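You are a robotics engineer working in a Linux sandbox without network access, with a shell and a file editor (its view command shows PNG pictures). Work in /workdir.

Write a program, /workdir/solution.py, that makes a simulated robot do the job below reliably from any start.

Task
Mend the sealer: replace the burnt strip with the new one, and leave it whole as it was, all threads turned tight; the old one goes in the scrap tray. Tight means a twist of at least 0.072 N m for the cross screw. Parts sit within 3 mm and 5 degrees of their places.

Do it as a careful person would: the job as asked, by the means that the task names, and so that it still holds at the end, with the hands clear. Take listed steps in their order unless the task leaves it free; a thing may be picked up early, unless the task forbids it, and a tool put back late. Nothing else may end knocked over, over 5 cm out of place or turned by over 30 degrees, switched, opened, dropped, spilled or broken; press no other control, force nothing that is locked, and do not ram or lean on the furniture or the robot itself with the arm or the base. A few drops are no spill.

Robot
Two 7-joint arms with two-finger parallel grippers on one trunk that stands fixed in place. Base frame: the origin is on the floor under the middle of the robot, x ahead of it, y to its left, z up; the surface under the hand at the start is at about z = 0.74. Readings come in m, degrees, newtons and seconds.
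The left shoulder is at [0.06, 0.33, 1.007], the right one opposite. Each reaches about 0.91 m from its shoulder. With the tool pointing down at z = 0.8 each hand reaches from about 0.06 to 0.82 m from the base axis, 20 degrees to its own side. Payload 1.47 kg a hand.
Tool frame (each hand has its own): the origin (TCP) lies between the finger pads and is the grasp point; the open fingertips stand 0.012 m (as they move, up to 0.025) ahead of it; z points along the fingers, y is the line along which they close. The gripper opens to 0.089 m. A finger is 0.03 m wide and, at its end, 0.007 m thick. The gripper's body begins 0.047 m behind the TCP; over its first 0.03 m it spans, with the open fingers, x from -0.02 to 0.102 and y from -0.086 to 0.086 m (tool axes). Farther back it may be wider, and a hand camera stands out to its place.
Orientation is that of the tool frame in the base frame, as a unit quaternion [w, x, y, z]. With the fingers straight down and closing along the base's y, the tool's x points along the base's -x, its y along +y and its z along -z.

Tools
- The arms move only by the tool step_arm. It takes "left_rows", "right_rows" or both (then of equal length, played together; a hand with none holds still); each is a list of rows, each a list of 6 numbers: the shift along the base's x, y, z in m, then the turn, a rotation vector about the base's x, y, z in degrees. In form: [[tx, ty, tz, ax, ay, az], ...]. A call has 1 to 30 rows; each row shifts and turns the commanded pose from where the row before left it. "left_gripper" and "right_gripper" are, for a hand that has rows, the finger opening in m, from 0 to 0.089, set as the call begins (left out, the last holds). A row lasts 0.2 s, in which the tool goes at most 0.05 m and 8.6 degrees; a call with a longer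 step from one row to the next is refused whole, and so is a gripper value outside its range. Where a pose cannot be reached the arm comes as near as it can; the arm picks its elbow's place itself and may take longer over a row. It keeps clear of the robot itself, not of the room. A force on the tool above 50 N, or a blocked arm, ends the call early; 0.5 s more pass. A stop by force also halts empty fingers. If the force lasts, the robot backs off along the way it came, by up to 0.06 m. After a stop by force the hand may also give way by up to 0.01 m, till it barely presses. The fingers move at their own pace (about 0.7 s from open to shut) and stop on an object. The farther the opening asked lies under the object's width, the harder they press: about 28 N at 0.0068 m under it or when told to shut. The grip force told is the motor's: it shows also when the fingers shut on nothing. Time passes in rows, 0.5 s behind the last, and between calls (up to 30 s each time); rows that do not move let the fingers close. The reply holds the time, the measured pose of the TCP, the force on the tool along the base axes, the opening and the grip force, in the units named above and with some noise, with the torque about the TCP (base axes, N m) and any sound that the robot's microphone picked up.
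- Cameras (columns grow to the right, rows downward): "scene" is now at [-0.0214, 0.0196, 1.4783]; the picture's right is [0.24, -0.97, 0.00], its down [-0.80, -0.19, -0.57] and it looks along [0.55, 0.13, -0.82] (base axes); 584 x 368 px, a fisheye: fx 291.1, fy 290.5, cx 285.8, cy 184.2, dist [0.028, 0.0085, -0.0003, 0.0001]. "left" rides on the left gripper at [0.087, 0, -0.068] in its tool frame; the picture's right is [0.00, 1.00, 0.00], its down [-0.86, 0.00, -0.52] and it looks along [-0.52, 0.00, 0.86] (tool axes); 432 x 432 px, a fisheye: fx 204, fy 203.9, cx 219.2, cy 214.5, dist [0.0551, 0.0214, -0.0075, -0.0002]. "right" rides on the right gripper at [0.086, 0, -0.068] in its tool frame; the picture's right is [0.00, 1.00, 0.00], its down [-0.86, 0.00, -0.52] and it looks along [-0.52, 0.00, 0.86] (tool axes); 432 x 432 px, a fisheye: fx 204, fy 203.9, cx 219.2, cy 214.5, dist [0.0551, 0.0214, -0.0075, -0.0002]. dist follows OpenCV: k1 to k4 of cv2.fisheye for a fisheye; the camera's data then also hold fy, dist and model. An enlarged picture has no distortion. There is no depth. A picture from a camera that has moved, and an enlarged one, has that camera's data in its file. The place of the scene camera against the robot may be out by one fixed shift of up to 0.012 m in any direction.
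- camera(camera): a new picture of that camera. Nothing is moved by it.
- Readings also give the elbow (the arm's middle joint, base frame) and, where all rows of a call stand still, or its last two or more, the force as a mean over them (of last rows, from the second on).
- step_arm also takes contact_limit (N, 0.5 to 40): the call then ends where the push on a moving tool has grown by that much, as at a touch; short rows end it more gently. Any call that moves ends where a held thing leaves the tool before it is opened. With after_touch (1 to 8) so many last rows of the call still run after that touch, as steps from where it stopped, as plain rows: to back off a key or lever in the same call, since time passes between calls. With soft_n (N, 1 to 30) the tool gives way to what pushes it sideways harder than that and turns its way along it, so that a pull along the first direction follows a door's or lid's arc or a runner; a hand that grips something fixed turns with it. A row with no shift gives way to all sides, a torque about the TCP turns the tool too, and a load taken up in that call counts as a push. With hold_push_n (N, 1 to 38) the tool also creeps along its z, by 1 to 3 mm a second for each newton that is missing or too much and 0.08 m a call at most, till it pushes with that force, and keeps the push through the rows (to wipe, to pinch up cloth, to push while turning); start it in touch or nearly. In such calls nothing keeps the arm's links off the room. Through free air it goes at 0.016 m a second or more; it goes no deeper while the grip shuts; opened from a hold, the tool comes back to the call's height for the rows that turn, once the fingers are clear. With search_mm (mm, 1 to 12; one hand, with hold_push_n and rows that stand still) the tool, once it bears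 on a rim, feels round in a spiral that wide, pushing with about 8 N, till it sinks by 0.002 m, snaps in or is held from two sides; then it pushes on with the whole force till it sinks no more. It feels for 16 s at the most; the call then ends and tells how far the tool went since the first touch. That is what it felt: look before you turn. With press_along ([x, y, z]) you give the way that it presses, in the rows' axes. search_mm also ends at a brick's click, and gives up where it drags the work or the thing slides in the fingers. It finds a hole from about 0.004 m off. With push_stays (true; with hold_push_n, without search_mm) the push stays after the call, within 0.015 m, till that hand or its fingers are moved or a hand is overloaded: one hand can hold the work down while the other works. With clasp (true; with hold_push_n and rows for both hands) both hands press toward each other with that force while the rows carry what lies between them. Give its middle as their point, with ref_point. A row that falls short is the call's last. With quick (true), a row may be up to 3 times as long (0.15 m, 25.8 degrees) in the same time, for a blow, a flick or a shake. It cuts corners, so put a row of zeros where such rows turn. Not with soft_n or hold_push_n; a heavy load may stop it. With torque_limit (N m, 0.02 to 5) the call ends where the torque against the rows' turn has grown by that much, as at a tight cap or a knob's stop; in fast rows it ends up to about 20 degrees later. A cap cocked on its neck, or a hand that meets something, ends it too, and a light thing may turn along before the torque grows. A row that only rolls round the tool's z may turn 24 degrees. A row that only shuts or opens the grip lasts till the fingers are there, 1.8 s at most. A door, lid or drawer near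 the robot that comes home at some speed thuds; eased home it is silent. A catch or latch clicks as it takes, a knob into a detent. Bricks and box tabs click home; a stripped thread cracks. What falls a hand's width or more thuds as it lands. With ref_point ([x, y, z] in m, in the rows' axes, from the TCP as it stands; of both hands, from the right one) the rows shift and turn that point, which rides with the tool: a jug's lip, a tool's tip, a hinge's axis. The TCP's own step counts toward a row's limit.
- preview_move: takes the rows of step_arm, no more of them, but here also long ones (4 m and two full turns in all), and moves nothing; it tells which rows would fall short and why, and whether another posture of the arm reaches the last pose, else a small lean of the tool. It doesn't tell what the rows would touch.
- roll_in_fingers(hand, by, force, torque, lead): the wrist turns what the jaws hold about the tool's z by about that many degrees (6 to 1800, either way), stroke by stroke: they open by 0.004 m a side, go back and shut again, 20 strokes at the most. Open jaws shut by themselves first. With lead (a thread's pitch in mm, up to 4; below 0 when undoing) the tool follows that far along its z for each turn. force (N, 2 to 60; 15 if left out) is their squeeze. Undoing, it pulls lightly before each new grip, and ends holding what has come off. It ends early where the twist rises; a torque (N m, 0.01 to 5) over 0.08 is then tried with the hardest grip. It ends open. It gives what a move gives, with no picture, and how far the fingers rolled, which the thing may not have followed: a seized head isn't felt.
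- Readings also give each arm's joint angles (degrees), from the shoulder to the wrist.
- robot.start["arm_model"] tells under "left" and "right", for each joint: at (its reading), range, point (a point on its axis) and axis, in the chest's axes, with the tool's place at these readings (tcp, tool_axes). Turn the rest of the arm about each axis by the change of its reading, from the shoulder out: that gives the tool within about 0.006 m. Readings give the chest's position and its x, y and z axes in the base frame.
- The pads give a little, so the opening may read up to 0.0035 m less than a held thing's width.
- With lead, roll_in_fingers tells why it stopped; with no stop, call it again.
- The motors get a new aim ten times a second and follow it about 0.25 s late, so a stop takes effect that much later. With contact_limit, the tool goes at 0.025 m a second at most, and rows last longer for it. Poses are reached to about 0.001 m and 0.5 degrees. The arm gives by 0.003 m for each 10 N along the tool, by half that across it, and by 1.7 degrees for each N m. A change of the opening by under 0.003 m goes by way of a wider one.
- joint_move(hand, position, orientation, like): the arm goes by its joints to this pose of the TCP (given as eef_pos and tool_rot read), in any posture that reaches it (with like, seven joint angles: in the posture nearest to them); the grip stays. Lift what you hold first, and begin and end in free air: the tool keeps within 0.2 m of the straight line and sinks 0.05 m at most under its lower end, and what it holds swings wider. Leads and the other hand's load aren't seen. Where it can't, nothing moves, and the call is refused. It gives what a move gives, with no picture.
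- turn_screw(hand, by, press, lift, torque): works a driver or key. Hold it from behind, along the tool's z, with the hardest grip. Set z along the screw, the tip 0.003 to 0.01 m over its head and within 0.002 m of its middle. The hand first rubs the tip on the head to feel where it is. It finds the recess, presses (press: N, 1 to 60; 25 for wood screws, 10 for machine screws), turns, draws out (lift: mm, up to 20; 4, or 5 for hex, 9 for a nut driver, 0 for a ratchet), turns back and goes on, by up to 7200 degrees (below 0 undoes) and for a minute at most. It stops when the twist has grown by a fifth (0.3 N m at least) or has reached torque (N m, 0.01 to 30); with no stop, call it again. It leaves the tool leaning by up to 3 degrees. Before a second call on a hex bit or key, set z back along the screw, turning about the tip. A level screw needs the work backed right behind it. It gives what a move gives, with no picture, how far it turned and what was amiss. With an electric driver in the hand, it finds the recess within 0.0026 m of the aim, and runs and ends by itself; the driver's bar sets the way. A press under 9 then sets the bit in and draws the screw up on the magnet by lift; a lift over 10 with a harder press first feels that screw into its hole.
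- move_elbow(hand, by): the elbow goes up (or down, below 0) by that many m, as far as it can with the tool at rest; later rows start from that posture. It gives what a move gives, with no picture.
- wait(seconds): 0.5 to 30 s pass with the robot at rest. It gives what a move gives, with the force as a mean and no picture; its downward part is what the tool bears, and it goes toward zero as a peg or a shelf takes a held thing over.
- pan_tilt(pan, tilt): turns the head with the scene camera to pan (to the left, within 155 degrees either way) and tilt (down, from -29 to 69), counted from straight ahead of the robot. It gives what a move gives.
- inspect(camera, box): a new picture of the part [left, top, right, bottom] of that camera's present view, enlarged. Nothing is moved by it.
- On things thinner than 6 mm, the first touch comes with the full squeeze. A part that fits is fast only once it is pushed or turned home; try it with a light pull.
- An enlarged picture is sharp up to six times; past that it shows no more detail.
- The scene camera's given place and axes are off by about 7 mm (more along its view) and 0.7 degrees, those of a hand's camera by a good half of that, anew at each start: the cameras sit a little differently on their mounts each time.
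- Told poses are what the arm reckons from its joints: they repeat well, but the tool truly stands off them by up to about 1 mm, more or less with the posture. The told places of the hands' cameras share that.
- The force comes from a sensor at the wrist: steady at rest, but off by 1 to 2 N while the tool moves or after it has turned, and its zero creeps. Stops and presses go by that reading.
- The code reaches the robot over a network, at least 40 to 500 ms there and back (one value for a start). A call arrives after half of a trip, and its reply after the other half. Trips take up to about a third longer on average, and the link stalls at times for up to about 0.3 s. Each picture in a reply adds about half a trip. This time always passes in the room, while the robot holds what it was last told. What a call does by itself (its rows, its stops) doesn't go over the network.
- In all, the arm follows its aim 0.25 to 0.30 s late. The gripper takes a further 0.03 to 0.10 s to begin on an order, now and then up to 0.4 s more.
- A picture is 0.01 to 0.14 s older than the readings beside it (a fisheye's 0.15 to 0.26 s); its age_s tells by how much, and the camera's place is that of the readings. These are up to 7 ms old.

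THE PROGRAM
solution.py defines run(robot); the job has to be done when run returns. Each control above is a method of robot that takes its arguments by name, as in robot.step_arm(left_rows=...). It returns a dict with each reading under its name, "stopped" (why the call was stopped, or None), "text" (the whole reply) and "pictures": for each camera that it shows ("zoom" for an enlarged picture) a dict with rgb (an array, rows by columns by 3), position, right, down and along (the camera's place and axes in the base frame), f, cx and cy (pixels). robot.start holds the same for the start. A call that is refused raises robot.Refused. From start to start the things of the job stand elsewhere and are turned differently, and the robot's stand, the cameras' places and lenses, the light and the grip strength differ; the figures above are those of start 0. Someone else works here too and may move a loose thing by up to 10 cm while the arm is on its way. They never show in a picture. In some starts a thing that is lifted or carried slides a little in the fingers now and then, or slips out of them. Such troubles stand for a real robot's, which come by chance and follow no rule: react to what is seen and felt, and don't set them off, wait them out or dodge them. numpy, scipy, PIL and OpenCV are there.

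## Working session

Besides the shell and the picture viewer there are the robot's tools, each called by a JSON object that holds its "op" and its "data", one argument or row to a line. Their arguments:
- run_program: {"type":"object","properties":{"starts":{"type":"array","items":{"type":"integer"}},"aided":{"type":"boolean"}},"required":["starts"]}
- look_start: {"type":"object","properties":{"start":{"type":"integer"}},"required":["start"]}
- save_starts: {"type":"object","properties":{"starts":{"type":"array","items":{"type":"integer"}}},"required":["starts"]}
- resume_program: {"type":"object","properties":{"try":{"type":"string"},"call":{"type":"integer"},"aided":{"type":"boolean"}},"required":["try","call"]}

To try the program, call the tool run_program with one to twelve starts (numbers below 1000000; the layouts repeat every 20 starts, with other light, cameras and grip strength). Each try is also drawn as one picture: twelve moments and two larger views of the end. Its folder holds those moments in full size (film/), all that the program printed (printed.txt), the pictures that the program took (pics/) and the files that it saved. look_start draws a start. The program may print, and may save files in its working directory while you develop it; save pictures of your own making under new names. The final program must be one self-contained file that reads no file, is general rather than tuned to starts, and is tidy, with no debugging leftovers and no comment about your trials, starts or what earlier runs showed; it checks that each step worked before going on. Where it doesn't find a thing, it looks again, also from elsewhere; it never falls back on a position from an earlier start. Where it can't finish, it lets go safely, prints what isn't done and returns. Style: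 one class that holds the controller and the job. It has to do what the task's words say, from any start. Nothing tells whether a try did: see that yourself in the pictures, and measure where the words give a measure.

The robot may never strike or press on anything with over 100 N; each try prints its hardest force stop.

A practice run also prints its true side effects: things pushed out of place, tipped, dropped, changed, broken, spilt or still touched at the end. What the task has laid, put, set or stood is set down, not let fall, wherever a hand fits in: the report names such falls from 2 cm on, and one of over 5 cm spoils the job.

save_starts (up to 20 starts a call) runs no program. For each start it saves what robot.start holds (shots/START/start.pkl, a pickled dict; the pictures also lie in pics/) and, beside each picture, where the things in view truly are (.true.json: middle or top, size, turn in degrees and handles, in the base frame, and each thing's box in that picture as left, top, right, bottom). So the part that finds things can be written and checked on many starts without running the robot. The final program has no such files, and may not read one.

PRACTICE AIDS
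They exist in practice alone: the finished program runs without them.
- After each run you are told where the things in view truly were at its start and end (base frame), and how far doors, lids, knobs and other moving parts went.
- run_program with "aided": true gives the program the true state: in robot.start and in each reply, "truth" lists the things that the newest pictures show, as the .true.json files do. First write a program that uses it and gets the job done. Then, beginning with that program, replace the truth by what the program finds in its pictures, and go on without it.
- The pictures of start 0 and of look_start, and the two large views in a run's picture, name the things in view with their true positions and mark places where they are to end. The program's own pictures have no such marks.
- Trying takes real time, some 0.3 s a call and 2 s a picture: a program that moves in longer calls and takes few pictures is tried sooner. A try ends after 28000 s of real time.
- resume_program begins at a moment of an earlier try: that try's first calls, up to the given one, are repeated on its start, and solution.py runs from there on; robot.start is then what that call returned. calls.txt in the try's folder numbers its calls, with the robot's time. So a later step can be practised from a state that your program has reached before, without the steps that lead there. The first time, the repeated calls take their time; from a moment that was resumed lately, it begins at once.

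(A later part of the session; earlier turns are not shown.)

```bash
cd /workdir; cat lg.py; cat plan_b.py; ls runs/038_start202
```

```text
#!/usr/bin/env python3
# lg.py RUN START [pattern] [from] [to] : view log
import sys,glob,re
f=glob.glob(f'/workdir/runs/{int(sys.argv[1]):03d}_start{sys.argv[2]}*/log.txt')[0]
pat=sys.argv[3] if len(sys.argv)>3 else ''
a=int(sys.argv[4]) if len(sys.argv)>4 else 0; b=int(sys.argv[5]) if len(sys.argv)>5 else 10**9
for l in open(f):
    m=re.match(r'\s*(\d+) ',l); n=int(m.group(1)) if m else a
    if a<=n<=b and re.search(pat,l): print(re.sub(r'(?<=\d)\.(?=[ \]])','',re.sub(r'\[ ','[',re.sub(r' +',' ',l.strip()))).replace('-0 ','0 ').replace(' ]',']')[:260])

import random, zlib
PATH = {'pin': .16, 'arm': .12, 'driver': .45, 'new strip': .33, 'burnt strip': .36, 'cover': .25, 'left screw': .36, 'right screw': .2}
def SETUP(j):
    j.rng = random.Random(zlib.crc32(np.asarray(j.robot.start['pictures']['scene']['rgb']).tobytes())); j.budget = None; j.inducing = 0
_act, _attempt = DevJob.act, DevJob.attempt
def act(s, side, control, **k):
    t, rows = s.held(side) if side in SIDE else None, k.get(side + '_rows')
    if s.budget and t and t.name == s.budget[0] and control == 'step_arm' and side + '_gripper' not in k and rows:
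        step = np.hypot(*rows[0][:2]) + 0.1 * abs(rows[0][2])
        if step * len(rows) > s.budget[1]:
            n = int(s.budget[1] / step); rest = (s.budget[1] / step - n); s.budget = None
            s.call(control, **{**k, side + '_rows': rows[:n] + [[v * rest for v in rows[0]]]})
            w = s.opening(side); s.inducing = 1
            s.robot.step_arm(**{side + '_rows': [rows[0]], side + '_gripper': (w + 14) * MM}); s.robot.wait(seconds=0.5)
            s.robot.step_arm(**{side + '_rows': [[0, 0, 0.004, 0, 0, 0]]}); s.robot.step_arm(**{side + '_rows': [[0, 0, -0.004, 0, 0, 0]]})
            try: _act(s, side, 'step_arm', **{side + '_rows': [[0.] * 6], side + '_gripper': 0.})
            finally: s.inducing = 0
            s.log('REGRIPPED'); s.aim[side] = s.tool[side]; raise RuntimeError('hook regripped')
        s.budget[1] -= step * len(rows)
    return _act(s, side, control, **k)
DevJob.act = act
def attempt(s, title, step):
    r = _attempt(s, title, step); s.budget = None
    if r and title.startswith('T '):
        s.log('FAILED', title, r)
        for n in KINDS:
            if n in PATH and 'screw' not in n: s.truth(n)
        _attempt(s, 'free', lambda: (s.recover(), s.free_hands())); return None
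    return r
DevJob.attempt = attempt
def dropping(s, name, step, chance=1.0, path=None):
    armed = [s.rng.random() < chance]
    def go():
        if armed[0]: armed[0] = False; s.budget = [name, s.rng.uniform(0.003, path or PATH[name])]
        step()
    return go
def once(first, then):
    todo = [first]
    def go():
        if todo: todo.pop()()
        then()
    return go
def PLAN(s, L):
    S = dict(L); T = s.things
    def drag_test(name):
        t = T[name]; s.search(t); s.free_hands(); before = t.pose
        ways = s.ways_out; s.ways_out = lambda thing: [np.array([-0.03 if name == 'arm' else 0.03, 0, 0])]
        try: s.make_room(t)
        finally: del s.ways_out
        s.search(t); s.log('DRAGGED', name, np.round((t.pose - before)[:3, 3] * 1000), round(heading(t.pose) - heading(before)))
    def upset(name, passes):
        t = T[name]; s.lift('left', t, False)
        s.roll_over(t)
        if passes == 2:
            real = Job.top_face
            def bottom(thing, pose):
                a, w = real(thing, pose); return a, w
            faces = t.kind.faces; giver = t.hand
            import builtins; g = globals(); g['max'] = lambda *a, **k: builtins.min(*a, **k) if len(a) == 1 and isinstance(a[0], list) and len(a[0]) == 2 and isinstance(a[0][0], tuple) and len(a[0][0]) == 3 else builtins.max(*a, **k)
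            try: s.roll_over(t)
            finally: del g['max']
        k = int(np.argmax([-(inv(a) @ t.grip)[2, 2] for a, _ in t.kind.faces])); s.log('UPSET', name, k)
        s.set_down(t.hand, t, s.on_board(*PARKING[name]) @ t.kind.upsets[k - 1]); s.lose(t); t.rested = shift(z=1)
    def strip_trip():
        t = T['new strip']; s.lift('left', t); s.travel('left', raised(T['body'].pose, 0.057) @ t.grip); s.park('left', 'new strip', 'left')
    def driver_trip():
        s.fetch_driver(); s.sight_screw(T['right screw']); s.put_driver_back()
    if MODE == 'smoke':
        a, b = s.rng.choice(['arm', 'new strip']), s.rng.choice(['arm', 'pin', 'driver']); n = s.rng.choice((1, 2))
        return [L[0], ('T pin', dropping(s, 'pin', L[1][1], 0.7)), L[2], L[3],
                ('T drag', lambda: drag_test(b)),
                ('T upset', once(lambda: upset(a, n), lambda: s.park('left', a, 'left'))),
                ('T strip', dropping(s, 'new strip', strip_trip, 1.0 * (a == 'arm'))),
                ('T driver', dropping(s, 'driver', driver_trip, 1.0, 1.3)),
                ('T arm', dropping(s, 'arm', S['set the arm in its fork'], 1.0, 0.13)), ('T pin in', S['push the hinge pin in']), L[-1]]
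    def twist_test():
        t = T[s.rng.choice(['left screw', 'right screw'])]; s.sight_screw(t)
        s.log('TWIST', t.name, s.drive(t, -90, 0.08)); s.tighten(t.name)
    if MODE == 'C':
        return [(title, dropping(s, 'left screw', step, .25) if 'left screw in' in title else dropping(s, 'right screw', step, .6) if 'right screw in' in title else step) for title, step in L]
    if MODE == 'B':
        out = []
        for title, step in L:
            for key, name, chance in (('take out the right', 'right screw', .12), ('lift off the cover', 'cover', .15), ('burnt strip in', 'burnt strip', .15),
                                      ('set the cover', 'cover', .12), ('left screw in', 'left screw', .15), ('right screw in', 'right screw', .12)):
                if key in title: step = dropping(s, name, step, chance)
            out.append((title, step))
            if title == 'tighten the right screw' and s.rng.random() < 0.4: out.append(('T twist', twist_test))
        return out
    return L
_PLAN = PLAN
def PLAN(s, L):
    if MODE != 'J': return _PLAN(s, L)
    T = s.things; screw = T['right screw']; now = lambda: s.reading['time_s']
    def ft(h): return np.round(s.reading[h + '_ft_force'], 1), round(s.reading[h + '_torque'][2], 3)
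    def yaw():
        s.snap('left')
        t = s.reading.get('truth') or []; t = t.get('things', []) if isinstance(t, dict) else t
        return [(x['yaw'], x['tilt']) for x in t if x['name'] == 'cross screw' and x['centre'][1] < T['body'].pose[1, 3]]
    def twist(h, deg, step=3., limit=0.08):
        before = heading(s.tool[h]); ref = screw.pose[:3, 3] - s.tool[h][:3, 3]; n = int(round(abs(deg) / step))
        r = s.act(h, 'step_arm', **{h + '_rows': [[0., 0., 0., 0., 0., float(np.sign(deg) * step)]] * n}, torque_limit=limit, ref_point=[float(v) for v in ref])
        s.aim[h] = s.tool[h]; went = (heading(s.tool[h]) - before + 180) % 360 - 180
        s.log('JAM   twist', h, deg, 'went', round(went, 1), 'STOP' if r['stopped'] else 'free', *ft(h), yaw() if h == 'left' else '')
        return not r['stopped']
    def rise(h, mm):
        s.act(h, 'step_arm', **{h + '_rows': [[0., 0., mm * MM / 2, 0., 0., 0.]] * 2 + [[0.] * 6] * 3}); s.aim[h] = s.tool[h]
        s.log('JAM   rise', h, mm, 'z', round(s.tool[h][2, 3] * 1000, 1), *ft(h))
    def spell(by, press, lift, torque):
        goal = s.tip_over(screw.pose, 0.0095); s.glide("left", raised(goal, 0.0145), 0.004)
        if s.glide("left", goal, 0.002, touch=4): s.back_off("left", 0.005)
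        r = s.act("left", "turn_screw", hand="left", by=by, press=press, lift=lift, torque=torque); why = r['stopped'] or ''
        s.log('JAM spell', by, 'press', press, 'lift', lift, '->', r.get('turned'), why[:30], *ft('left'), yaw()); s.misses = 0 if abs(r.get('turned') or 0) > 150 or 'grown' in why else s.misses + 1
        return why
    def by_driver(k):
        if k % 2:
            if twist('left', 30): return
            rise('left', 1.2)
            if twist('left', 30): return
            rise('left', -1.2)
        if twist('left', -15) and twist('left', 45): return
        if twist('left', -45) and twist('left', 75): return
        if twist('left', -120, 4.) and twist('left', 150, 5.): return
    def by_fingers():
        s.travel('left', shift(0.33, 0.42, 1.08) @ turn(z=90) @ DOWN); s.prepare('right')
        for _ in range(3):
            s.search(screw); s.reach_for('right', screw, s.choose_grip('right', screw, True), False)
            if screw.hand: break
        s.act('right', 'wait', seconds=0.6); f0 = s.reading['right_ft_force'][2]; s.log('JAM  gripped', *ft('right')); z = s.tool['right'][2, 3]
        free = lambda: s.reading['right_ft_force'][2] - f0 > -1.5
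        rise('right', 1.8)
        for deg in (7, -14, 14):
            if free(): break
            twist('right', deg, 1., 0.1); s.act('right', 'wait', seconds=0.6); s.log('JAM   then', *ft('right'))
        if not free(): rise('right', 1.5)
        s.log('JAM  FINGERS', 'free' if free() else 'stuck'); rise('right', (z - s.tool['right'][2, 3]) * 1000)
        s.release('right', screw, screw.rested); s.stand_by('right')
    state = dict(until=None, k=s.rng.randrange(12))
    def jam():
        while state['until'] is None or now() < state['until']:
            s.search(screw); h = s.sight_screw(screw); k = state['k']
            if h < 0.6 * THREAD and not state['until']: s.drive(screw, -float(360 * (0.85 * THREAD - h) / PITCH), 0.4); continue
            press, lift = s.rng.choice(((10, 4), (10, 4), (3, 4), (10, 9)))
            why = spell(-float(360 * max(THREAD - h, 0) / PITCH + 400), press, lift, 0.16)
            if why and not state['until']: state['until'] = now() + 520
            if 'grown' in why:
                state['k'] += 1
                if k % 3: by_driver(k // 3 + k % 3)
            s.back_off('left', 0.03)
            if 'grown' in why and k % 3 == 0: by_fingers()
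    def drop():
        if 'right screw' in s.threaded: s.threaded['right screw'] = True
        s.take_out('right screw')
    return L[:4] + [('T jam', jam), ('T drop', dropping(s, 'right screw', drop, 1.0)), L[-1]]
calls.txt
film
film.png
fits
log.txt
pics
printed.txt
solution.py
state0.pkl
state1.pkl
state10.pkl
state11.pkl
state12.pkl
state13.pkl
state14.pkl
state15.pkl
state16.pkl
state17.pkl
state18.pkl
state19.pkl
state2.pkl
state3.pkl
state4.pkl
state5.pkl
state6.pkl
state7.pkl
state8.pkl
state9.pkl
```

```bash
cd /workdir; ./lg.py 038 202 '' 1054 1160 | grep -v ' inspect\| camera\| wait' | cut -c1-220 | head -120
```

```text
/workdir/runs/038_start202
1054 2345 step_ r 11 [329.1 -499.6 1050.3] [0.3 -0.3 -90.2] F [0.0, -0.8, -0.6] w 37.1
1055 2350 step_ l 18 [344.4 8.2 867.6] [-0.1 -0.1 89.9] F [-0.1, 0.2, -0.2] w 59.2 [53, 0, -4, 134, 0, 45, -42]
1056 2351 step_ l 1 [343.7 8.5 867.8] [-0.1 0 89.9] F [0.0, 0.3, -0.1] w 42.2
1061 2352 fit192 arm 0.96 moved [0.28 -0.73 0 0 0 0.02] at [-106.62 -0.93 -78 0 0 0.12]
1062 2357 step_ l 12 [344.3 7.7 822.3] [-0.1 -0.1 89.9] F [-0.2, 0.6, 0.2] w 42.2
1066 2358 fit193 arm 0.96 moved [0.15 0.62 0 0 0 -0.02] at [-106.47 -0.31 -78 0 0 0.11]
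1067 2360 step_ l 1 [344.2 7.6 822.4] [-0.1 0 89.9] F [-0.1, 0.2, 0.1] w 42.2
1068 2366 step_ l 25 [344.8 7.7 785.1] [-0.1 0 89.9] F [-0.2, -0.6, -0.3] w 42.2 [52, 11, -4, 137, 1, 31, -42]
1071 2367 fit194 arm 0.98 moved [-0.2 0.19 0 0 0 -0.09] at [-106.67 -0.12 -78 0 0 0.02]
1072 2369 step_ l 1 [344.6 8 784.9] [-0.1 0 89.9] F [-0.1, -0.6, 0.0] w 42.2
1073 2370 step_ l 1 [345.2 8.1 785.3] [-0.3 -0.1 90] F [1.6, 0.0, 0.7] w 25.8
1074 2372 step_ l 8 [344.1 8.1 815.5] [-0.1 -0.1 89.9] F [-0.2, 0.4, -2.8] w 25.8
1075 2374 step_ l 2 [344.5 8.5 835.3] [-0.1 -0.1 89.9] F [0.2, 0.6, -2.9] w 25.8
1076 2375 step_ l 4 [361.4 3.7 926.6] [-0.1 -0.1 89.9] F [0.5, 0.4, -3.4] w 25.8
1081 2376 fit195 arm H 1.00 moved [0.11 -0.03 0.19 -0.7 0.12 -0.24] at [-91.52 -5.17 62.78 -0.7 0.02 -0.24]
1081 2376 fit196 body 0.91 moved [-0.57 -0.44 0 0 0 -0.01] at [450.61 27.91 814 0 0 -0.05]
1082 2381 step_ l 9 [449.7 2.4 925.1] [0.6 -0.5 90.3] F [0.0, 0.3, -2.8] w 25.8
1083 2383 step_ l 9 [450.1 2.6 889.9] [0.6 -0.5 90.3] F [0.5, 0.6, -2.7] w 25.8
1086 2384 fit197 arm H 1.00 moved [0.03 0.33 0.19 0.25 -0.06 -0.07] at [-2.12 -4.82 27.52 0.26 0.14 0.04]
1087 2386 step_ l 1 [450.2 2.5 890.2] [0.5 -0.5 90.3] F [0.4, 0.5, -3.0] w 25.8
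1088 2390 step_ l 26 [450.6 2.4 873.2] [0.4 -0.3 90.3] F [0.2, -1.1, -0.3] w 25.8 [50, 14, -10, 116, 3, 51, -52] stopped in row 17 (left hand): TOUCH;
1089 2391 step_ l 1 [450.4 1.5 874.1] [0.1 0 90.3] F [-0.2, 0.0, -1.8] w 25.8
1090 2392 step_ l 1 [449.9 1.6 874.4] [-0.4 -0.4 90.3] F [-0.3, -0.2, -2.8] w 25.8
1091 2394 step_ l 13 [450 1.5 873.3] [-0.1 -0.5 90.3] F [0.1, -0.7, -0.3] w 25.8 stopped in row 5 (left hand): TOUCH;
1092 2395 step_ l 1 [449.6 3.3 873.8] [0.4 0 90.3] F [0.2, 0.0, -2.8] w 25.8
1093 2396 step_ l 1 [450.4 1.7 874.5] [0.3 -0.1 90.4] F [-0.2, -0.2, -2.8] w 25.8
1094 2398 step_ l 13 [450.9 0.7 873.2] [0.1 0 90.3] F [0.1, 0.1, -0.8] w 25.8 stopped in row 5 (left hand): TOUCH;
1095 2399 step_ l 1 [450.6 2.1 874.7] [0.8 -0.5 90.2] F [-0.6, -0.8, -1.5] w 25.8
1096 2400 step_ l 1 [450.7 2.9 874.6] [0.6 -0.5 90.3] F [-0.1, -0.7, -1.2] w 25.8
1097 2401 step_ l 13 [451 2.8 873.4] [0.5 -0.4 90.3] F [-0.4, 0.3, 0.2] w 25.8 stopped in row 4 (left hand): TOUCH;
1098 2402 step_ l 1 [450.9 3 874.3] [0.9 -0.8 90.3] F [-0.1, 0.4, -2.2] w 25.8
1099 2403 step_ l 1 [449.5 2.3 874.5] [0.1 -0.8 90.3] F [-0.1, -0.1, -3.1] w 25.8
1100 2405 step_ l 13 [449.2 1.8 873.3] [0.1 -0.8 90.3] F [-0.3, -0.4, 0.3] w 25.8 stopped in row 5 (left hand): TOUCH;
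1101 2406 step_ l 1 [448.8 2.2 873.8] [0.6 -0.4 89.8] F [0.1, 0.3, -2.7] w 25.8
1102 2407 step_ l 1 [451.4 2.2 874.1] [0.6 -0.4 89.8] F [0.1, -0.2, -3.2] w 25.8
1103 2410 step_ l 13 [452.1 1.5 863.5] [-0.1 0.3 90.2] F [-0.1, 0.2, 0.2] w 25.8 stopped in row 13 (left hand): TOUCH;
1106 2411 fit198 arm H 1.00 moved [-0.01 0.05 0.27 0.21 -0.11 0.02] at [-0.22 -6.44 0.02 -0.42 0.08 0]
1107 2414 step_ l 12 [451.9 5.1 863.1] [0.1 0 90.2] F [1.1, 0.7, -1.3] w 25.8 stopped in row 5 (left hand): TOUCH;
1108 2415 step_ l 1 [451.8 4.5 863.5] [0.1 0 90.2] F [-0.2, -0.1, -0.2] w 35.7
1109 2417 step_ l 8 [451.7 4.5 892.9] [0.1 0 90.2] F [0.8, 0.5, 0.1] w 35.7
1110 2418 step_ l 1 [451.6 4.1 918.6] [0.1 0 90.2] F [0.0, 0.4, 0.7] w 35.7
1114 2420 fit199 arm 0.86 moved [-0.41 -3.01 0 0 0 0.02] at [-0.41 -3.01 0 0 0 0.02]
1114 2420 RELEASED arm [-0.41 -3.01 0 0 0 0.02]
1114 2420 truth sealer arm [1 -5 37] yaw -90.0 tilt 0 z [16 59]
1114 2420 STEP 19 push the hinge pin in real 3519
1115 2424 step_ l 13 [413.6 302.3 893.8] [-0.2 0 -0.3] F [1.8, -1.3, 0.4] w 35.7
1116 2427 step_ l 10 [413.8 302.2 844.5] [0.2 0.1 0.2] F [0.4, 0.7, -0.3] w 35.7
1117 2429 step_ l 1 [414.1 302.2 844.9] [0.1 0.1 0.2] F [0.3, 0.3, -0.7] w 33.7
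1119 2430 fit200 pin 0.85 moved [-0.04 0.46 0 0 0 -0.04] at [-19.21 274.65 -53 0 0 -90.05]
1120 2434 step_ l 12 [414.2 302.2 798.9] [0.1 0.1 0.1] F [-0.3, -0.3, 0.2] w 33.7
1122 2435 fit201 pin 0.95 moved [0.29 -0.05 0 0 0 0.02] at [-19.26 274.36 -53 0 0 -90.03]
1123 2436 step_ l 1 [414.2 302.2 798.9] [0.1 0.1 0.2] F [-0.3, -0.2, 0.3] w 33.7
1124 2439 step_ l 13 [414.2 301.4 779.8] [0.1 0.1 0.2] F [0.2, 0.2, 0.2] w 33.7
1126 2441 fit202 pin 0.92 moved [-0.3 -0.11 0 0 0 0.01] at [-19.37 274.66 -53 0 0 -90.01]
1127 2442 step_ l 1 [414.3 301.5 780] [0.1 0.1 0.2] F [0.3, 0.3, 0.3] w 33.7
1128 2443 step_ l 1 [414.3 301.5 779.9] [0.1 0.1 0.2] F [0.5, 0.4, 0.2] w 17.7
1129 2445 step_ l 5 [414.9 301.3 797.7] [0.1 0 0.2] F [0.3, 0.0, -0.4] w 17.7
1130 2447 step_ l 5 [414 301.4 867.1] [0.1 0.1 0.2] F [-0.3, -0.3, -0.2] w 17.7
1131 2448 step_ l 5 [364.2 179.4 899.8] [0.1 0.1 -0.2] F [0.0, -0.1, -0.3] w 17.7
1136 2450 fit203 pin H 0.92 moved [0 0.32 1.28 -0.64 0 0.07] at [-69.06 151.68 67.99 -0.53 0.52 -90.12]
1136 2450 fit204 body 0.76 moved [1.07 0.96 0 0 0 -0.15] at [452.25 29.31 814 0 0 -0.19]
1137 2452 step_ l 1 [366 181.2 898.1] [0.1 -0.5 -0.3] F [0.2, -0.2, 0.0] w 17.7
1138 2455 step_ l 9 [365.8 181.3 862.7] [0.1 -0.2 -0.3] F [0.0, 0.2, -0.4] w 17.7
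1142 2456 fit205 pin H 0.94 moved [0.03 -0.43 0.44 0.05 0 0.02] at [-69.22 151.85 31.76 -0.09 0.09 -89.94]
1142 2456 fit206 body 0.75 moved [0.87 -0.06 0 0 0 0.09] at [453.12 29.25 814 0 0 -0.11]
1143 2458 step_ l 1 [367.1 181.2 862.8] [0 -0.5 -0.3] F [-0.1, -0.3, -0.1] w 17.7
1147 2460 fit207 pin H 0.95 moved [-0.07 -0.18 0.17 -0.01 0 -0.04] at [-68.92 152.2 31.86 -0.07 0.1 -90.08]
1147 2460 fit208 body 0.76 moved [0.24 0.25 0 0 0 0.07] at [453.36 29.5 814 0 0 -0.03]
1148 2462 step_ l 1 [367 181.2 862.7] [0.1 -0.5 -0.3] F [-0.1, -0.2, -0.5] w 17.7
1149 2466 step_ l 30 [378.4 181.5 862.1] [0.3 -0.3 -0.5] F [-0.5, -0.3, -1.1] w 17.7 [40, -14, -16, 150, -6, 44, -151] stopped in row 15 (left hand): TOUCH;
1150 2466 step_ l 1 [377.5 181.6 862.7] [-0.2 -0.6 0] F [1.1, 0.1, -2.4] w 17.7
1151 2467 step_ l 1 [377.2 181.6 862.9] [-0.2 -0.5 0] F [0.3, -0.1, -2.4] w 17.7
1152 2469 step_ l 30 [378.3 181.8 863.4] [-0.3 -0.3 -0.1] F [-0.7, -1.0, -1.8] w 17.7 [40, -14, -16, 150, -6, 43, -151] stopped in row 6 (left hand): TOUCH;
1153 2470 step_ l 1 [377.4 181.4 863] [0.2 -0.8 0.3] F [0.5, -0.5, -1.8] w 17.7
1154 2471 step_ l 1 [377.4 181.4 863] [0.2 -0.8 0.3] F [-0.2, -0.1, -0.3] w 17.7
1155 2474 step_ l 30 [378.6 181.6 861.9] [0.5 -0.2 0.1] F [-0.6, 0.1, -0.1] w 17.7 [40, -14, -15, 150, -6, 44, -150] stopped in row 7 (left hand): TOUCH;
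1156 2474 step_ l 1 [377.3 181.6 862.3] [-0.3 -0.9 0.2] F [0.9, -0.1, -2.3] w 17.7
1157 2476 step_ l 1 [377.2 180.8 863.6] [-0.3 -0.7 -0.1] F [0.0, 1.6, -1.3] w 17.7
1158 2478 step_ l 30 [378.7 181.4 862.9] [-0.1 -0.1 -0.5] F [-0.5, 0.3, -1.7] w 17.7 [40, -14, -16, 150, -5, 44, -151] stopped in row 7 (left hand): TOUCH;
1159 2479 step_ l 1 [378.2 180.5 864.6] [-0.1 -1 0.1] F [0.8, 1.2, -1.7] w 17.7
1160 2480 step_ l 1 [376.6 181.6 863.9] [-0.1 -1.1 0] F [0.2, -0.3, -0.4] w 17.7
```

```bash
cd /workdir; ./lg.py 038 202 '' 1346 1530 | grep -v ' inspect\| camera\| wait' | cut -c1-200 | grep -v 'step_ l 1 ' | head -120
```

```text
/workdir/runs/038_start202
1346 2730 fit217 pin 0.90 moved [0.24 0.43 0 0 0 -0.07] at [-19.57 274.76 -53 0 0 -90.07]
1346 2730 RELEASED pin [0.24 0.43 0 0 0 -0.07]
1346 2730 truth hinge pin [-5 275 -53] yaw -90.0 tilt 90 z [-63 -43]
1347 2731 step_ r 1 [330.3 -500.2 1049.7] [0.1 -0.3 -90.2] F [0.3, 0.0, 0.0] w 37.1
1348 2733 step_ l 4 [421 305.2 883.7] [-0.2 -0.3 -0.3] F [-0.3, -0.2, -0.1] w 27.5
1349 2736 step_ l 13 [451.8 8.5 945] [0.4 -0.1 90.2] F [-1.3, 2.1, 0.1] w 27.5
1355 2738 fit218 arm 0.77 moved [0.58 -5.92 0 0 0 -0.48] at [0.58 -5.92 0 0 0 -0.48]
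1356 2744 step_ l 12 [450.9 3 900.1] [0.3 0 89.5] F [-0.1, -0.1, 0.0] w 41.5
1360 2745 fit219 arm 0.94 moved [-0.14 0.13 0 0 0 0.03] at [0.43 -5.79 0 0 0 -0.45]
1362 2753 step_ l 25 [451.1 2.6 862.7] [0.3 0 89.6] F [0.1, 0.2, -0.4] w 41.5 [90, 24, -54, 115, 25, 53, -68]
1365 2754 fit220 arm 0.94 moved [0.13 0.29 0 0 0 -0.05] at [0.56 -5.51 0 0 0 -0.5]
1368 2760 step_ l 8 [451.1 2.4 893.1] [0.4 0.1 89.5] F [-0.3, -0.1, -2.7] w 25.8
1370 2762 step_ l 4 [360.4 3.5 926.1] [-0.1 -0.1 89.7] F [-0.1, -0.4, -2.6] w 25.8
1375 2764 fit221 arm H 0.93 moved [0.12 0.3 0.08 -0.67 0.2 -0.26] at [-92.2 -5.06 62.94 -0.88 0.1 -0.42]
1375 2764 fit222 body 0.89 moved [-0.21 -0.3 0 0 0 -0.1] at [450.97 28.05 814 0 0 -0.15]
1376 2768 step_ l 9 [450.7 2.4 926.4] [0.4 -0.8 90.3] F [-0.3, -0.4, -2.5] w 25.8
1377 2770 step_ l 9 [450.9 2.6 891] [0.4 -0.8 90.3] F [-0.1, -0.2, -3.1] w 25.8
1380 2772 fit223 arm H 1.00 moved [0.02 2.43 0.03 0.18 -0.08 -0.07] at [-1.65 -2.46 28.29 0 -0.17 0.18]
1384 2775 fit224 arm H 1.00 moved [0.03 0.05 0.07 0.05 -0.04 0.01] at [-1.58 -4.93 27.44 0.04 -0.2 0.2]
1386 2781 step_ l 26 [450.1 0.7 873.1] [0.5 -0.8 89.8] F [0.2, 0.1, -1.8] w 25.8 [92, 24, -57, 114, 24, 55, -67] stopped in row 18 (left hand): TOUCH;
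1389 2784 step_ l 13 [450.6 -0.6 872.8] [0.3 -0.6 90.4] F [0.2, -0.7, -2.2] w 25.8 stopped in row 5 (left hand): TOUCH;
1392 2788 step_ l 13 [451.7 -1 873] [0.8 -0.1 89.9] F [0.1, -0.1, -2.3] w 25.8 stopped in row 5 (left hand): TOUCH;
1395 2791 step_ l 13 [451.1 0 872.8] [0.4 -0.5 90.3] F [-0.4, -0.5, -3.2] w 25.8 stopped in row 4 (left hand): TOUCH;
1398 2795 step_ l 13 [450 -0.1 873] [0.4 -0.5 90.3] F [0.1, 0.2, -3.3] w 25.8 stopped in row 5 (left hand): TOUCH;
1401 2798 step_ l 13 [451.9 -1 872.9] [0.1 -0.8 90.2] F [-0.4, 0.1, -2.6] w 25.8 stopped in row 5 (left hand): TOUCH;
1404 2802 step_ l 13 [450.1 0.6 873] [0.6 -0.4 90.2] F [0.0, 0.0, -2.1] w 25.8 stopped in row 4 (left hand): TOUCH;
1407 2806 step_ l 13 [450.2 -0.9 872.8] [0.1 -0.8 90.1] F [0.0, 0.2, -2.4] w 25.8 stopped in row 5 (left hand): TOUCH;
1410 2809 step_ l 13 [452.2 -0.1 872.8] [0.5 -0.3 90.2] F [0.0, -0.3, -2.5] w 25.8 stopped in row 5 (left hand): TOUCH;
1413 2813 step_ l 13 [449.2 0.8 873.1] [0.1 -0.6 90.1] F [-0.1, 0.1, -2.4] w 25.8 stopped in row 5 (left hand): TOUCH;
1416 2817 step_ l 13 [451.7 -1.9 872.7] [0.6 -0.3 90.6] F [-0.2, -0.5, -2.5] w 25.8 stopped in row 5 (left hand): TOUCH;
1419 2820 step_ l 13 [451.6 1.1 873.1] [0.1 -0.5 90.1] F [0.3, 0.0, -2.8] w 25.8 stopped in row 5 (left hand): TOUCH;
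1422 2824 step_ l 13 [448.7 -1.7 872.9] [0.3 -0.5 90] F [-0.1, 0.3, -2.3] w 25.8 stopped in row 5 (left hand): TOUCH;
1425 2830 step_ l 13 [452.5 -0.2 863] [0.5 -0.3 90] F [0.2, 0.3, -1.7] w 25.8 stopped in row 13 (left hand): TOUCH;
1428 2831 fit225 arm H 1.00 moved [-0.01 0.02 0.32 -0.07 -0.12 0.04] at [-0.05 -5.69 0.58 -0.17 0.17 -0.03]
1429 2835 step_ l 12 [452 7 864.1] [0.3 -0.1 89.8] F [0.6, -4.2, -2.8] w 25.8
1429 2835 TROUBLE the arm has not met its stop
1430 2837 step_ l 8 [453.2 10.2 893.7] [0.5 -0.3 90.2] F [0.3, -0.1, -2.4] w 25.8
1432 2840 step_ l 4 [346.1 6.6 898.9] [0.8 -0.8 90.2] F [0.0, -0.4, -3.0] w 25.8
1433 2844 step_ l 14 [346.3 7 828.9] [0.8 -0.8 90.2] F [-0.3, 0.2, -2.6] w 25.8
1436 2845 fit226 arm H 1.00 moved [-0.02 -0.91 -0.88 -1.35 -0.07 0.04] at [-106.29 0.96 -34.1 -1.06 -0.05 0.12]
1438 2850 step_ l 9 [346.5 5.8 794.2] [1.7 -1.7 90.2] F [-0.1, 0.0, -3.0] w 25.8
1441 2851 fit227 arm H 1.00 moved [0.04 -0.01 -0.38 -0.1 -0.03 -0.02] at [-106.09 0.66 -68.78 -0.14 -0.07 0.12]
1443 2856 step_ l 13 [345.9 6.3 785.5] [1.7 -1.5 90.2] F [-0.7, 0.4, -2.8] w 25.8 stopped in row 11 (left hand): TOUCH;
1445 2859 step_ l 8 [346.2 4.8 815.3] [1.5 -1.5 90.2] F [-0.2, -0.3, 0.7] w 35.7
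1450 2861 fit228 arm 0.99 moved [-2.02 1.23 0 0 0 0.29] at [-107.02 1.23 -78 0 0 0.29]
1450 2861 RELEASED arm [-2.02 1.23 0 0 0 0.29]
1450 2861 truth sealer arm [-105 0 -41] yaw -90.0 tilt 0 z [-62 -19]
1457 2866 fit229 arm 0.96 moved [0.07 -0.68 0 0 0 0] at [-107.15 0.44 -78 0 0 0.18]
1458 2871 step_ l 12 [344.6 8.4 822.4] [0.1 -0.3 90.2] F [-0.3, -0.2, -0.1] w 41.5
1462 2872 fit230 arm 0.97 moved [-0.11 0.75 0 0 0 0] at [-107.26 1.19 -78 0 0 0.18]
1464 2880 step_ l 25 [344.2 8.8 784.8] [0 -0.3 90.2] F [-0.1, 0.1, 0.4] w 41.5 [99, 18, -49, 136, 24, 34, -58]
1467 2881 fit231 arm 0.99 moved [0.3 0.39 0 0 0 -0.08] at [-106.96 1.58 -78 0 0 0.1]
1470 2886 step_ l 8 [344.7 9.9 815.5] [0.3 -0.1 90.2] F [0.3, -0.1, -3.7] w 25.8
1472 2889 step_ l 4 [361 4.3 925.8] [0.3 -0.1 90.2] F [0.1, -0.2, -3.0] w 25.8
1477 2890 fit232 arm H 1.00 moved [0.11 -0.64 0.11 -0.77 0.06 -0.29] at [-91.98 -5.22 62.56 -0.73 0.23 -0.01]
1477 2890 fit233 body 0.90 moved [-0.11 0.04 0 0 0 -0.11] at [451.07 28.39 814 0 0 -0.15]
1478 2894 step_ l 9 [451 3.6 925.4] [0.8 -0.5 90.2] F [0.1, 0.0, -3.0] w 25.8
1479 2897 step_ l 9 [451.2 3.5 889.9] [0.9 -0.5 90.2] F [-0.1, 0.1, -3.1] w 25.8
1482 2898 fit234 arm H 1.00 moved [0.01 0.26 0.1 0.21 -0.11 -0.05] at [-1.65 -5.08 27.55 0.06 0.16 0.01]
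1484 2904 step_ l 26 [451 3.7 873.1] [0.8 -0.5 90.1] F [0.7, -1.2, 0.2] w 25.8 [91, 23, -55, 114, 23, 55, -66] stopped in row 17 (left hand): TOUCH;
1487 2908 step_ l 13 [451.1 3.7 873.1] [0.3 -0.6 90.2] F [0.2, -0.4, -0.3] w 25.8 stopped in row 5 (left hand): TOUCH;
1490 2911 step_ l 13 [451.4 2.9 873] [0.5 -0.3 90.2] F [0.0, -0.1, 0.5] w 25.8 stopped in row 5 (left hand): TOUCH;
1493 2915 step_ l 13 [451 3.7 873.2] [0.8 -0.3 90.1] F [0.1, -0.3, -1.1] w 25.8 stopped in row 5 (left hand): TOUCH;
1496 2918 step_ l 13 [450.4 2.9 873.2] [0.4 -0.9 90.2] F [0.0, 0.0, 1.1] w 25.8 stopped in row 5 (left hand): TOUCH;
1499 2922 step_ l 13 [452.4 3.1 873] [0.8 -0.5 90.2] F [-0.2, -0.1, -0.1] w 25.8 stopped in row 4 (left hand): TOUCH;
1502 2925 step_ l 13 [451.1 4.2 872.9] [0.8 -0.5 90.2] F [0.1, 0.7, -0.5] w 25.8 stopped in row 5 (left hand): TOUCH;
1505 2929 step_ l 13 [450.2 2.4 872.9] [0.3 -0.8 90.2] F [0.1, 0.1, -0.3] w 25.8 stopped in row 5 (left hand): TOUCH;
1508 2933 step_ l 13 [453 3.6 873.1] [0.8 -0.4 90.2] F [-0.3, -0.3, -0.5] w 25.8 stopped in row 5 (left hand): TOUCH;
1511 2936 step_ l 13 [449.8 3.6 873] [0.6 -0.3 90.6] F [0.0, -0.5, -0.5] w 25.8 stopped in row 5 (left hand): TOUCH;
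1514 2940 step_ l 13 [451.5 2.5 873.3] [0.1 -0.6 90.3] F [-0.7, 0.3, 1.1] w 25.8 stopped in row 5 (left hand): TOUCH;
1517 2944 step_ l 13 [451.9 4.5 873] [0.5 -0.3 90.2] F [-0.1, 0.2, -0.5] w 25.8 stopped in row 4 (left hand): TOUCH;
1520 2947 step_ l 13 [449.6 2.9 873] [0.9 -0.5 90.2] F [-0.7, 0.4, 0.0] w 25.8 stopped in row 4 (left hand): TOUCH;
1523 2951 step_ l 13 [452.7 3 872.1] [0.3 -0.8 90] F [0.9, 0.2, -1.8] w 25.8 stopped in row 5 (left hand): TOUCH;
1526 2952 fit235 arm H 0.99 moved [-0.23 0.06 -2.92 1.62 -0.35 0.45] at [-0.3 -6.09 6.55 1.59 -0.65 0.33]
1527 2955 step_ l 6 [452.3 3 894.4] [0.5 -1 90.2] F [0.0, 0.3, -3.0] w 25.8
1527 2955 TROUBLE the arm stopped 6.5 mm short of its place
1527 2955 END real 4012
```

```bash
cd /workdir; for r in runs/03[5-8]_start*; do grep -h 'RELEASED arm' $r/log.txt | tail -n +2 | sed "s|^|$(basename $r) |" | tr -s ' ' | cut -c1-110; grep -h 'truth.*sealer arm' $r/log.txt | tail -n +2 | tail -1| tr -s ' ' | cut -c1-100; done | paste - - | head -70
```

```text
 300 432 truth sealer arm [-119. -3. -41.] yaw -90.0 tilt 36 z [-68. -14.]	035_start142 727 1226 RELEASED arm [-0.32 0.22 0. 0. 0. 0.19]
 727 1226 truth sealer arm [-1. -2. 37.] yaw -90.0 tilt 0 z [16. 59.]	035_start144 346 605 RELEASED arm [-0.54 -2.94 0.18 -0. 0.05 0.84]
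035_start144 404 691 RELEASED arm [1.72 1.15 0. 0. 0. 0.33]	 404 691 truth sealer arm [-104. -2. -41.] yaw -90.0 tilt 0 z [-62. -19.]
035_start145 573 925 RELEASED arm [1. 0.2 0. 0. 0. 0.15]	 573 925 truth sealer arm [-0. -2. 37.] yaw -90.0 tilt 0 z [16. 59.]
 906 1374 truth sealer arm [-126. -10. -44.] yaw -91.0 tilt 69 z [-68. -20.]	 372 570 truth sealer arm [ 30. -119. 28.] yaw -2.0 tilt 27 z [-67. 123.]
 945 1040 truth sealer arm [-109. -12. -41.] yaw -90.0 tilt 0 z [-62. -19.]	 676 882 truth sealer arm [-105. -13. -41.] yaw -90.0 tilt 0 z [-62. -19.]
035_start150 826 1228 RELEASED arm [ 0.68 0.58 0. 0. 0. -0.03]	 826 1228 truth sealer arm [-1. -0. 37.] yaw -90.0 tilt 0 z [16. 59.]
035_start151 362 670 RELEASED arm [-0.66 12.54 -0.77 -0. -0.01 -0.11]	035_start151 647 1158 RELEASED arm [ -2.89 28.19 68.94 -0.16 -179.91 5.5 ]
 647 1158 truth sealer arm [-145. 13. -46.] yaw -90.0 tilt 176 z [-78. -13.]	036_start160 1672 3165 RELEASED arm [ 0.06 1.08 0. 0. 0. -0.12]
1672 3165 truth sealer arm [-2. -1. 37.] yaw -90.0 tilt 0 z [16. 59.]	036_start165 1641 3545 RELEASED arm [-0.8 1.62 0. 0. 0. -0.12]
1641 3545 truth sealer arm [-0. -1. 37.] yaw -90.0 tilt 0 z [16. 59.]	036_start167 1231 2651 RELEASED arm [-1.42 1.27 0. 0. 0. -0.35]
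1231 2651 truth sealer arm [-0. -2. 37.] yaw -90.0 tilt 0 z [16. 59.]	036_start170 1679 3469 RELEASED arm [-0.7 1.11 0. 0. 0. -0.13]
1679 3469 truth sealer arm [-0. -2. 37.] yaw -90.0 tilt 0 z [16. 59.]	036_start171 1377 2609 RELEASED arm [-0.49 0.26 0. 0. 0. 0.14]
1377 2609 truth sealer arm [ 0. -3. 37.] yaw -90.0 tilt 0 z [16. 59.]	 869 2294 truth sealer arm [-106. -11. -41.] yaw -90.0 tilt 0 z [-62. -19.]
 999 2109 truth sealer arm [-106. -13. -41.] yaw -90.0 tilt 0 z [-62. -19.]	 799 1862 truth sealer arm [-105. -13. -41.] yaw -90.0 tilt 0 z [-62. -19.]
 690 1616 truth sealer arm [-104. -2. -41.] yaw -90.0 tilt 0 z [-62. -19.]	 822 2020 truth sealer arm [-105. -12. -41.] yaw -90.0 tilt 0 z [-62. -19.]
 675 1548 truth sealer arm [-105. -3. -41.] yaw -90.0 tilt 0 z [-62. -19.]	 821 1656 truth sealer arm [-104. -12. -41.] yaw -90.0 tilt 0 z [-62. -19.]
 639 1520 truth sealer arm [-104. -15. -41.] yaw -90.0 tilt 0 z [-62. -19.]	 807 1732 truth sealer arm [-105. -12. -41.] yaw -90.0 tilt 0 z [-62. -19.]
038_start201 1191 2331 RELEASED arm [-0.87 1.41 0. 0. 0. -0.1 ]	1191 2331 truth sealer arm [ 1. -2. 37.] yaw -90.0 tilt 0 z [16. 59.]
038_start202 1114 2420 RELEASED arm [-0.41 -3.01 0. 0. 0. 0.02]	038_start202 1450 2861 RELEASED arm [-2.02 1.23 0. 0. 0. 0.29]
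1450 2861 truth sealer arm [-105. -0. -41.] yaw -90.0 tilt 0 z [-62. -19.]	038_start204 1491 3678 RELEASED arm [-0.77 0.32 0. 0. 0. -0.04]
1491 3678 truth sealer arm [ 0. -3. 37.] yaw -90.0 tilt 0 z [16. 59.]	038_start206 1632 3790 RELEASED arm [-1.09 0.83 0. 0. 0. -0.03]
1632 3790 truth sealer arm [ 0. -2. 37.] yaw -90.0 tilt 0 z [16. 59.]	038_start208 1227 2941 RELEASED arm [-0.57 1.08 0. 0. 0. -0.05]
1227 2941 truth sealer arm [-0. -1. 37.] yaw -90.0 tilt 0 z [16. 59.]	038_start209 1092 2213 RELEASED arm [-1.55 0.45 0. 0. 0. -0.27]
1092 2213 truth sealer arm [-0. -2. 37.] yaw -90.0 tilt 0 z [16. 59.]	038_start213 1794 4585 RELEASED arm [-0.01 0.31 0. 0. 0. -0.14]
1794 4585 truth sealer arm [ 2. -3. 37.] yaw -90.0 tilt 0 z [16. 59.]	038_start215 1155 2275 RELEASED arm [0.07 0.6 0. 0. 0. 0.08]
1155 2275 truth sealer arm [-1. -3. 37.] yaw -90.0 tilt 0 z [16. 59.]	
```

```bash
cd /workdir; for r in runs/03[6-8]_start*; do awk '/STEP 18/{f=1} /STEP 19/{f=0} f' $r/log.txt | awk -v r=$(basename $r) '/step_ l +(26|13|12) /{ if ($0 ~ /w +25/) {n++; last2=last; last=$0} } /arm H/{h=$0} /RELEASED arm/{ gsub(/ +/," ",h); gsub(/ +/," ",last); gsub(/ +/," ",last2); split(h,a,"at "); print r, n, a[2], "|", substr(last2,1,50), "|", substr(last,1,95)}'; done | cut -c1-230
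```

```text
036_start160 2 [ 1.05 -5.56 1.15 0.13 -0. 0.11] | 1660 3155 step_ l 26 [403.8 2.4 862.3] [-0.4 -0.1  | 1664 3160 step_ l 12 [402.5 9.6 862.8] [-0.3 -0.3 90. ] F [0.2, -0.8, -3.0] w 25.9 stopped in r
036_start165 2 [-0.01 -5.48 0.84 -0.21 -0.18 -0.09] | 1630 3534 step_ l 26 [401.5 -46.7 862.3] [-0.4 -0. | 1634 3539 step_ l 12 [401.1 -39.6 862.6] [-0.5 -0.3 90. ] F [0.3, -1.0, -3.1] w 25.9 stopped in
036_start171  [ 0.48 -3.4 1.18 0.03 -0.1 0.06] |  | 
038_start201  [-0.46 -4.82 0.28 -0.05 -0.35 -0.11] |  | 
038_start202 7 [-0.22 -6.44 0.02 -0.42 0.08 0. ] | 1103 2410 step_ l 13 [452.1 1.5 863.5] [-0.1 0.3 9 | 1107 2414 step_ l 12 [451.9 5.1 863.1] [ 0.1 -0. 90.2] F [1.1, 0.7, -1.3] w 25.8 stopped in row
038_start204 3 [-0.88 -5.08 0.93 -0.17 0.24 0.04] | 1477 3661 step_ l 13 [401.7 3.2 873.5] [ 0.4 -0.3  | 1480 3667 step_ l 13 [402. 3.7 863.2] [ 0.6 -0.5 90.2] F [-0.2, 0.3, 0.7] w 25.9 stopped in row
038_start206  [-0.38 -5.51 1.96 0.09 -0.48 0.02] |  | 
038_start208  [-0.67 -5.89 0.67 -0.1 0.32 -0.11] |  | 
038_start209  [-0.8 -6.47 0.27 0.03 0.14 -0.3 ] |  | 
038_start213  [ 0.34 -3.6 0.26 0.23 -0.01 0.02] |  | 
038_start215  [ 1.31 -4.89 1.47 0.18 -0.02 0.14] |  | 
```

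```bash
cd /workdir; ./lg.py 038 203 'STEP|TROUBLE|SLIP|DRIVER|HEIGHT|END|turn' | tail -30; ls; nproc
```

```text
0 0 STEP 0 find the sealer real 0
43 55 STEP 1 pull the hinge pin real 108
73 99 STEP 2 lift off the arm real 160
114 142 STEP 3 find the tools real 220
187 240 STEP 4 undo the right screw real 495
230 308 DRIVER True tip [-0.1 1.3 158.1] lean [-0.1 0.6] w 28.8
237 312 HEIGHT right screw 0.2 threaded 0
240 375 turn_ l 0 [402.1 -137.8 981.1] [-0.4 0.6 -82.5] F [-0.2, -0.3, -0.9] w 28.8 [76, 24, -28, 86, 12, 73, 144] turned: -483.0
240 375 turn {'stopped': None, 'time_s': 375.3, 'turned': -483.0}
249 391 DRIVER True tip [15.2 0.2 156.9] lean [2.7 0.2] w 29.2
256 396 HEIGHT right screw 1.8 threaded 0
257 398 TROUBLE the left arm fell short of its aim
259 401 TROUBLE the left arm fell short of its aim
266 406 DRIVER False tip [16.9 0.3 193.1] lean [2.7 0.2] w 29.2
273 415 DRIVER False tip [16.9 0.3 193.1] lean [2.7 0.2] w 29.2
284 443 TROUBLE the right hand missed the driver
289 455 TROUBLE the left arm fell short of its aim
289 455 END real 749
audit.py
build.sh
caltest.py
cp.py
devjob.py
devlib.py
dims.py
ds.py
ds2.py
ds3.py
dv.py
ed.py
fit1.pkl
fit1.py
fit2.pkl
fit2.py
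fit3.py
fit4.py
fm.py
head.py
hs.py
ins.py
job.py
job_v1.py
job_v2.py
job_v3.py
job_v4.py
job_v5.py
job_v6.py
job_v7.py
js.py
kin.py
lg.py
mc.py
mock.py
mont.py
parts.py
parts_v1.py
parts_v4.py
parts_v5.py
parts_v6.py
parts_v7.py
pics
plan_a.py
plan_b.py
run.sh
runs
sh.py
shots
sim_arm.py
solution.py
sp.py
spells.py
sq.py
start0
t0.py
t_cal.py
t_search.py
tipres.py
v
vis.py
vis_v1.py
vis_v4.py
vis_v6.py
vis_v7.py
2
```

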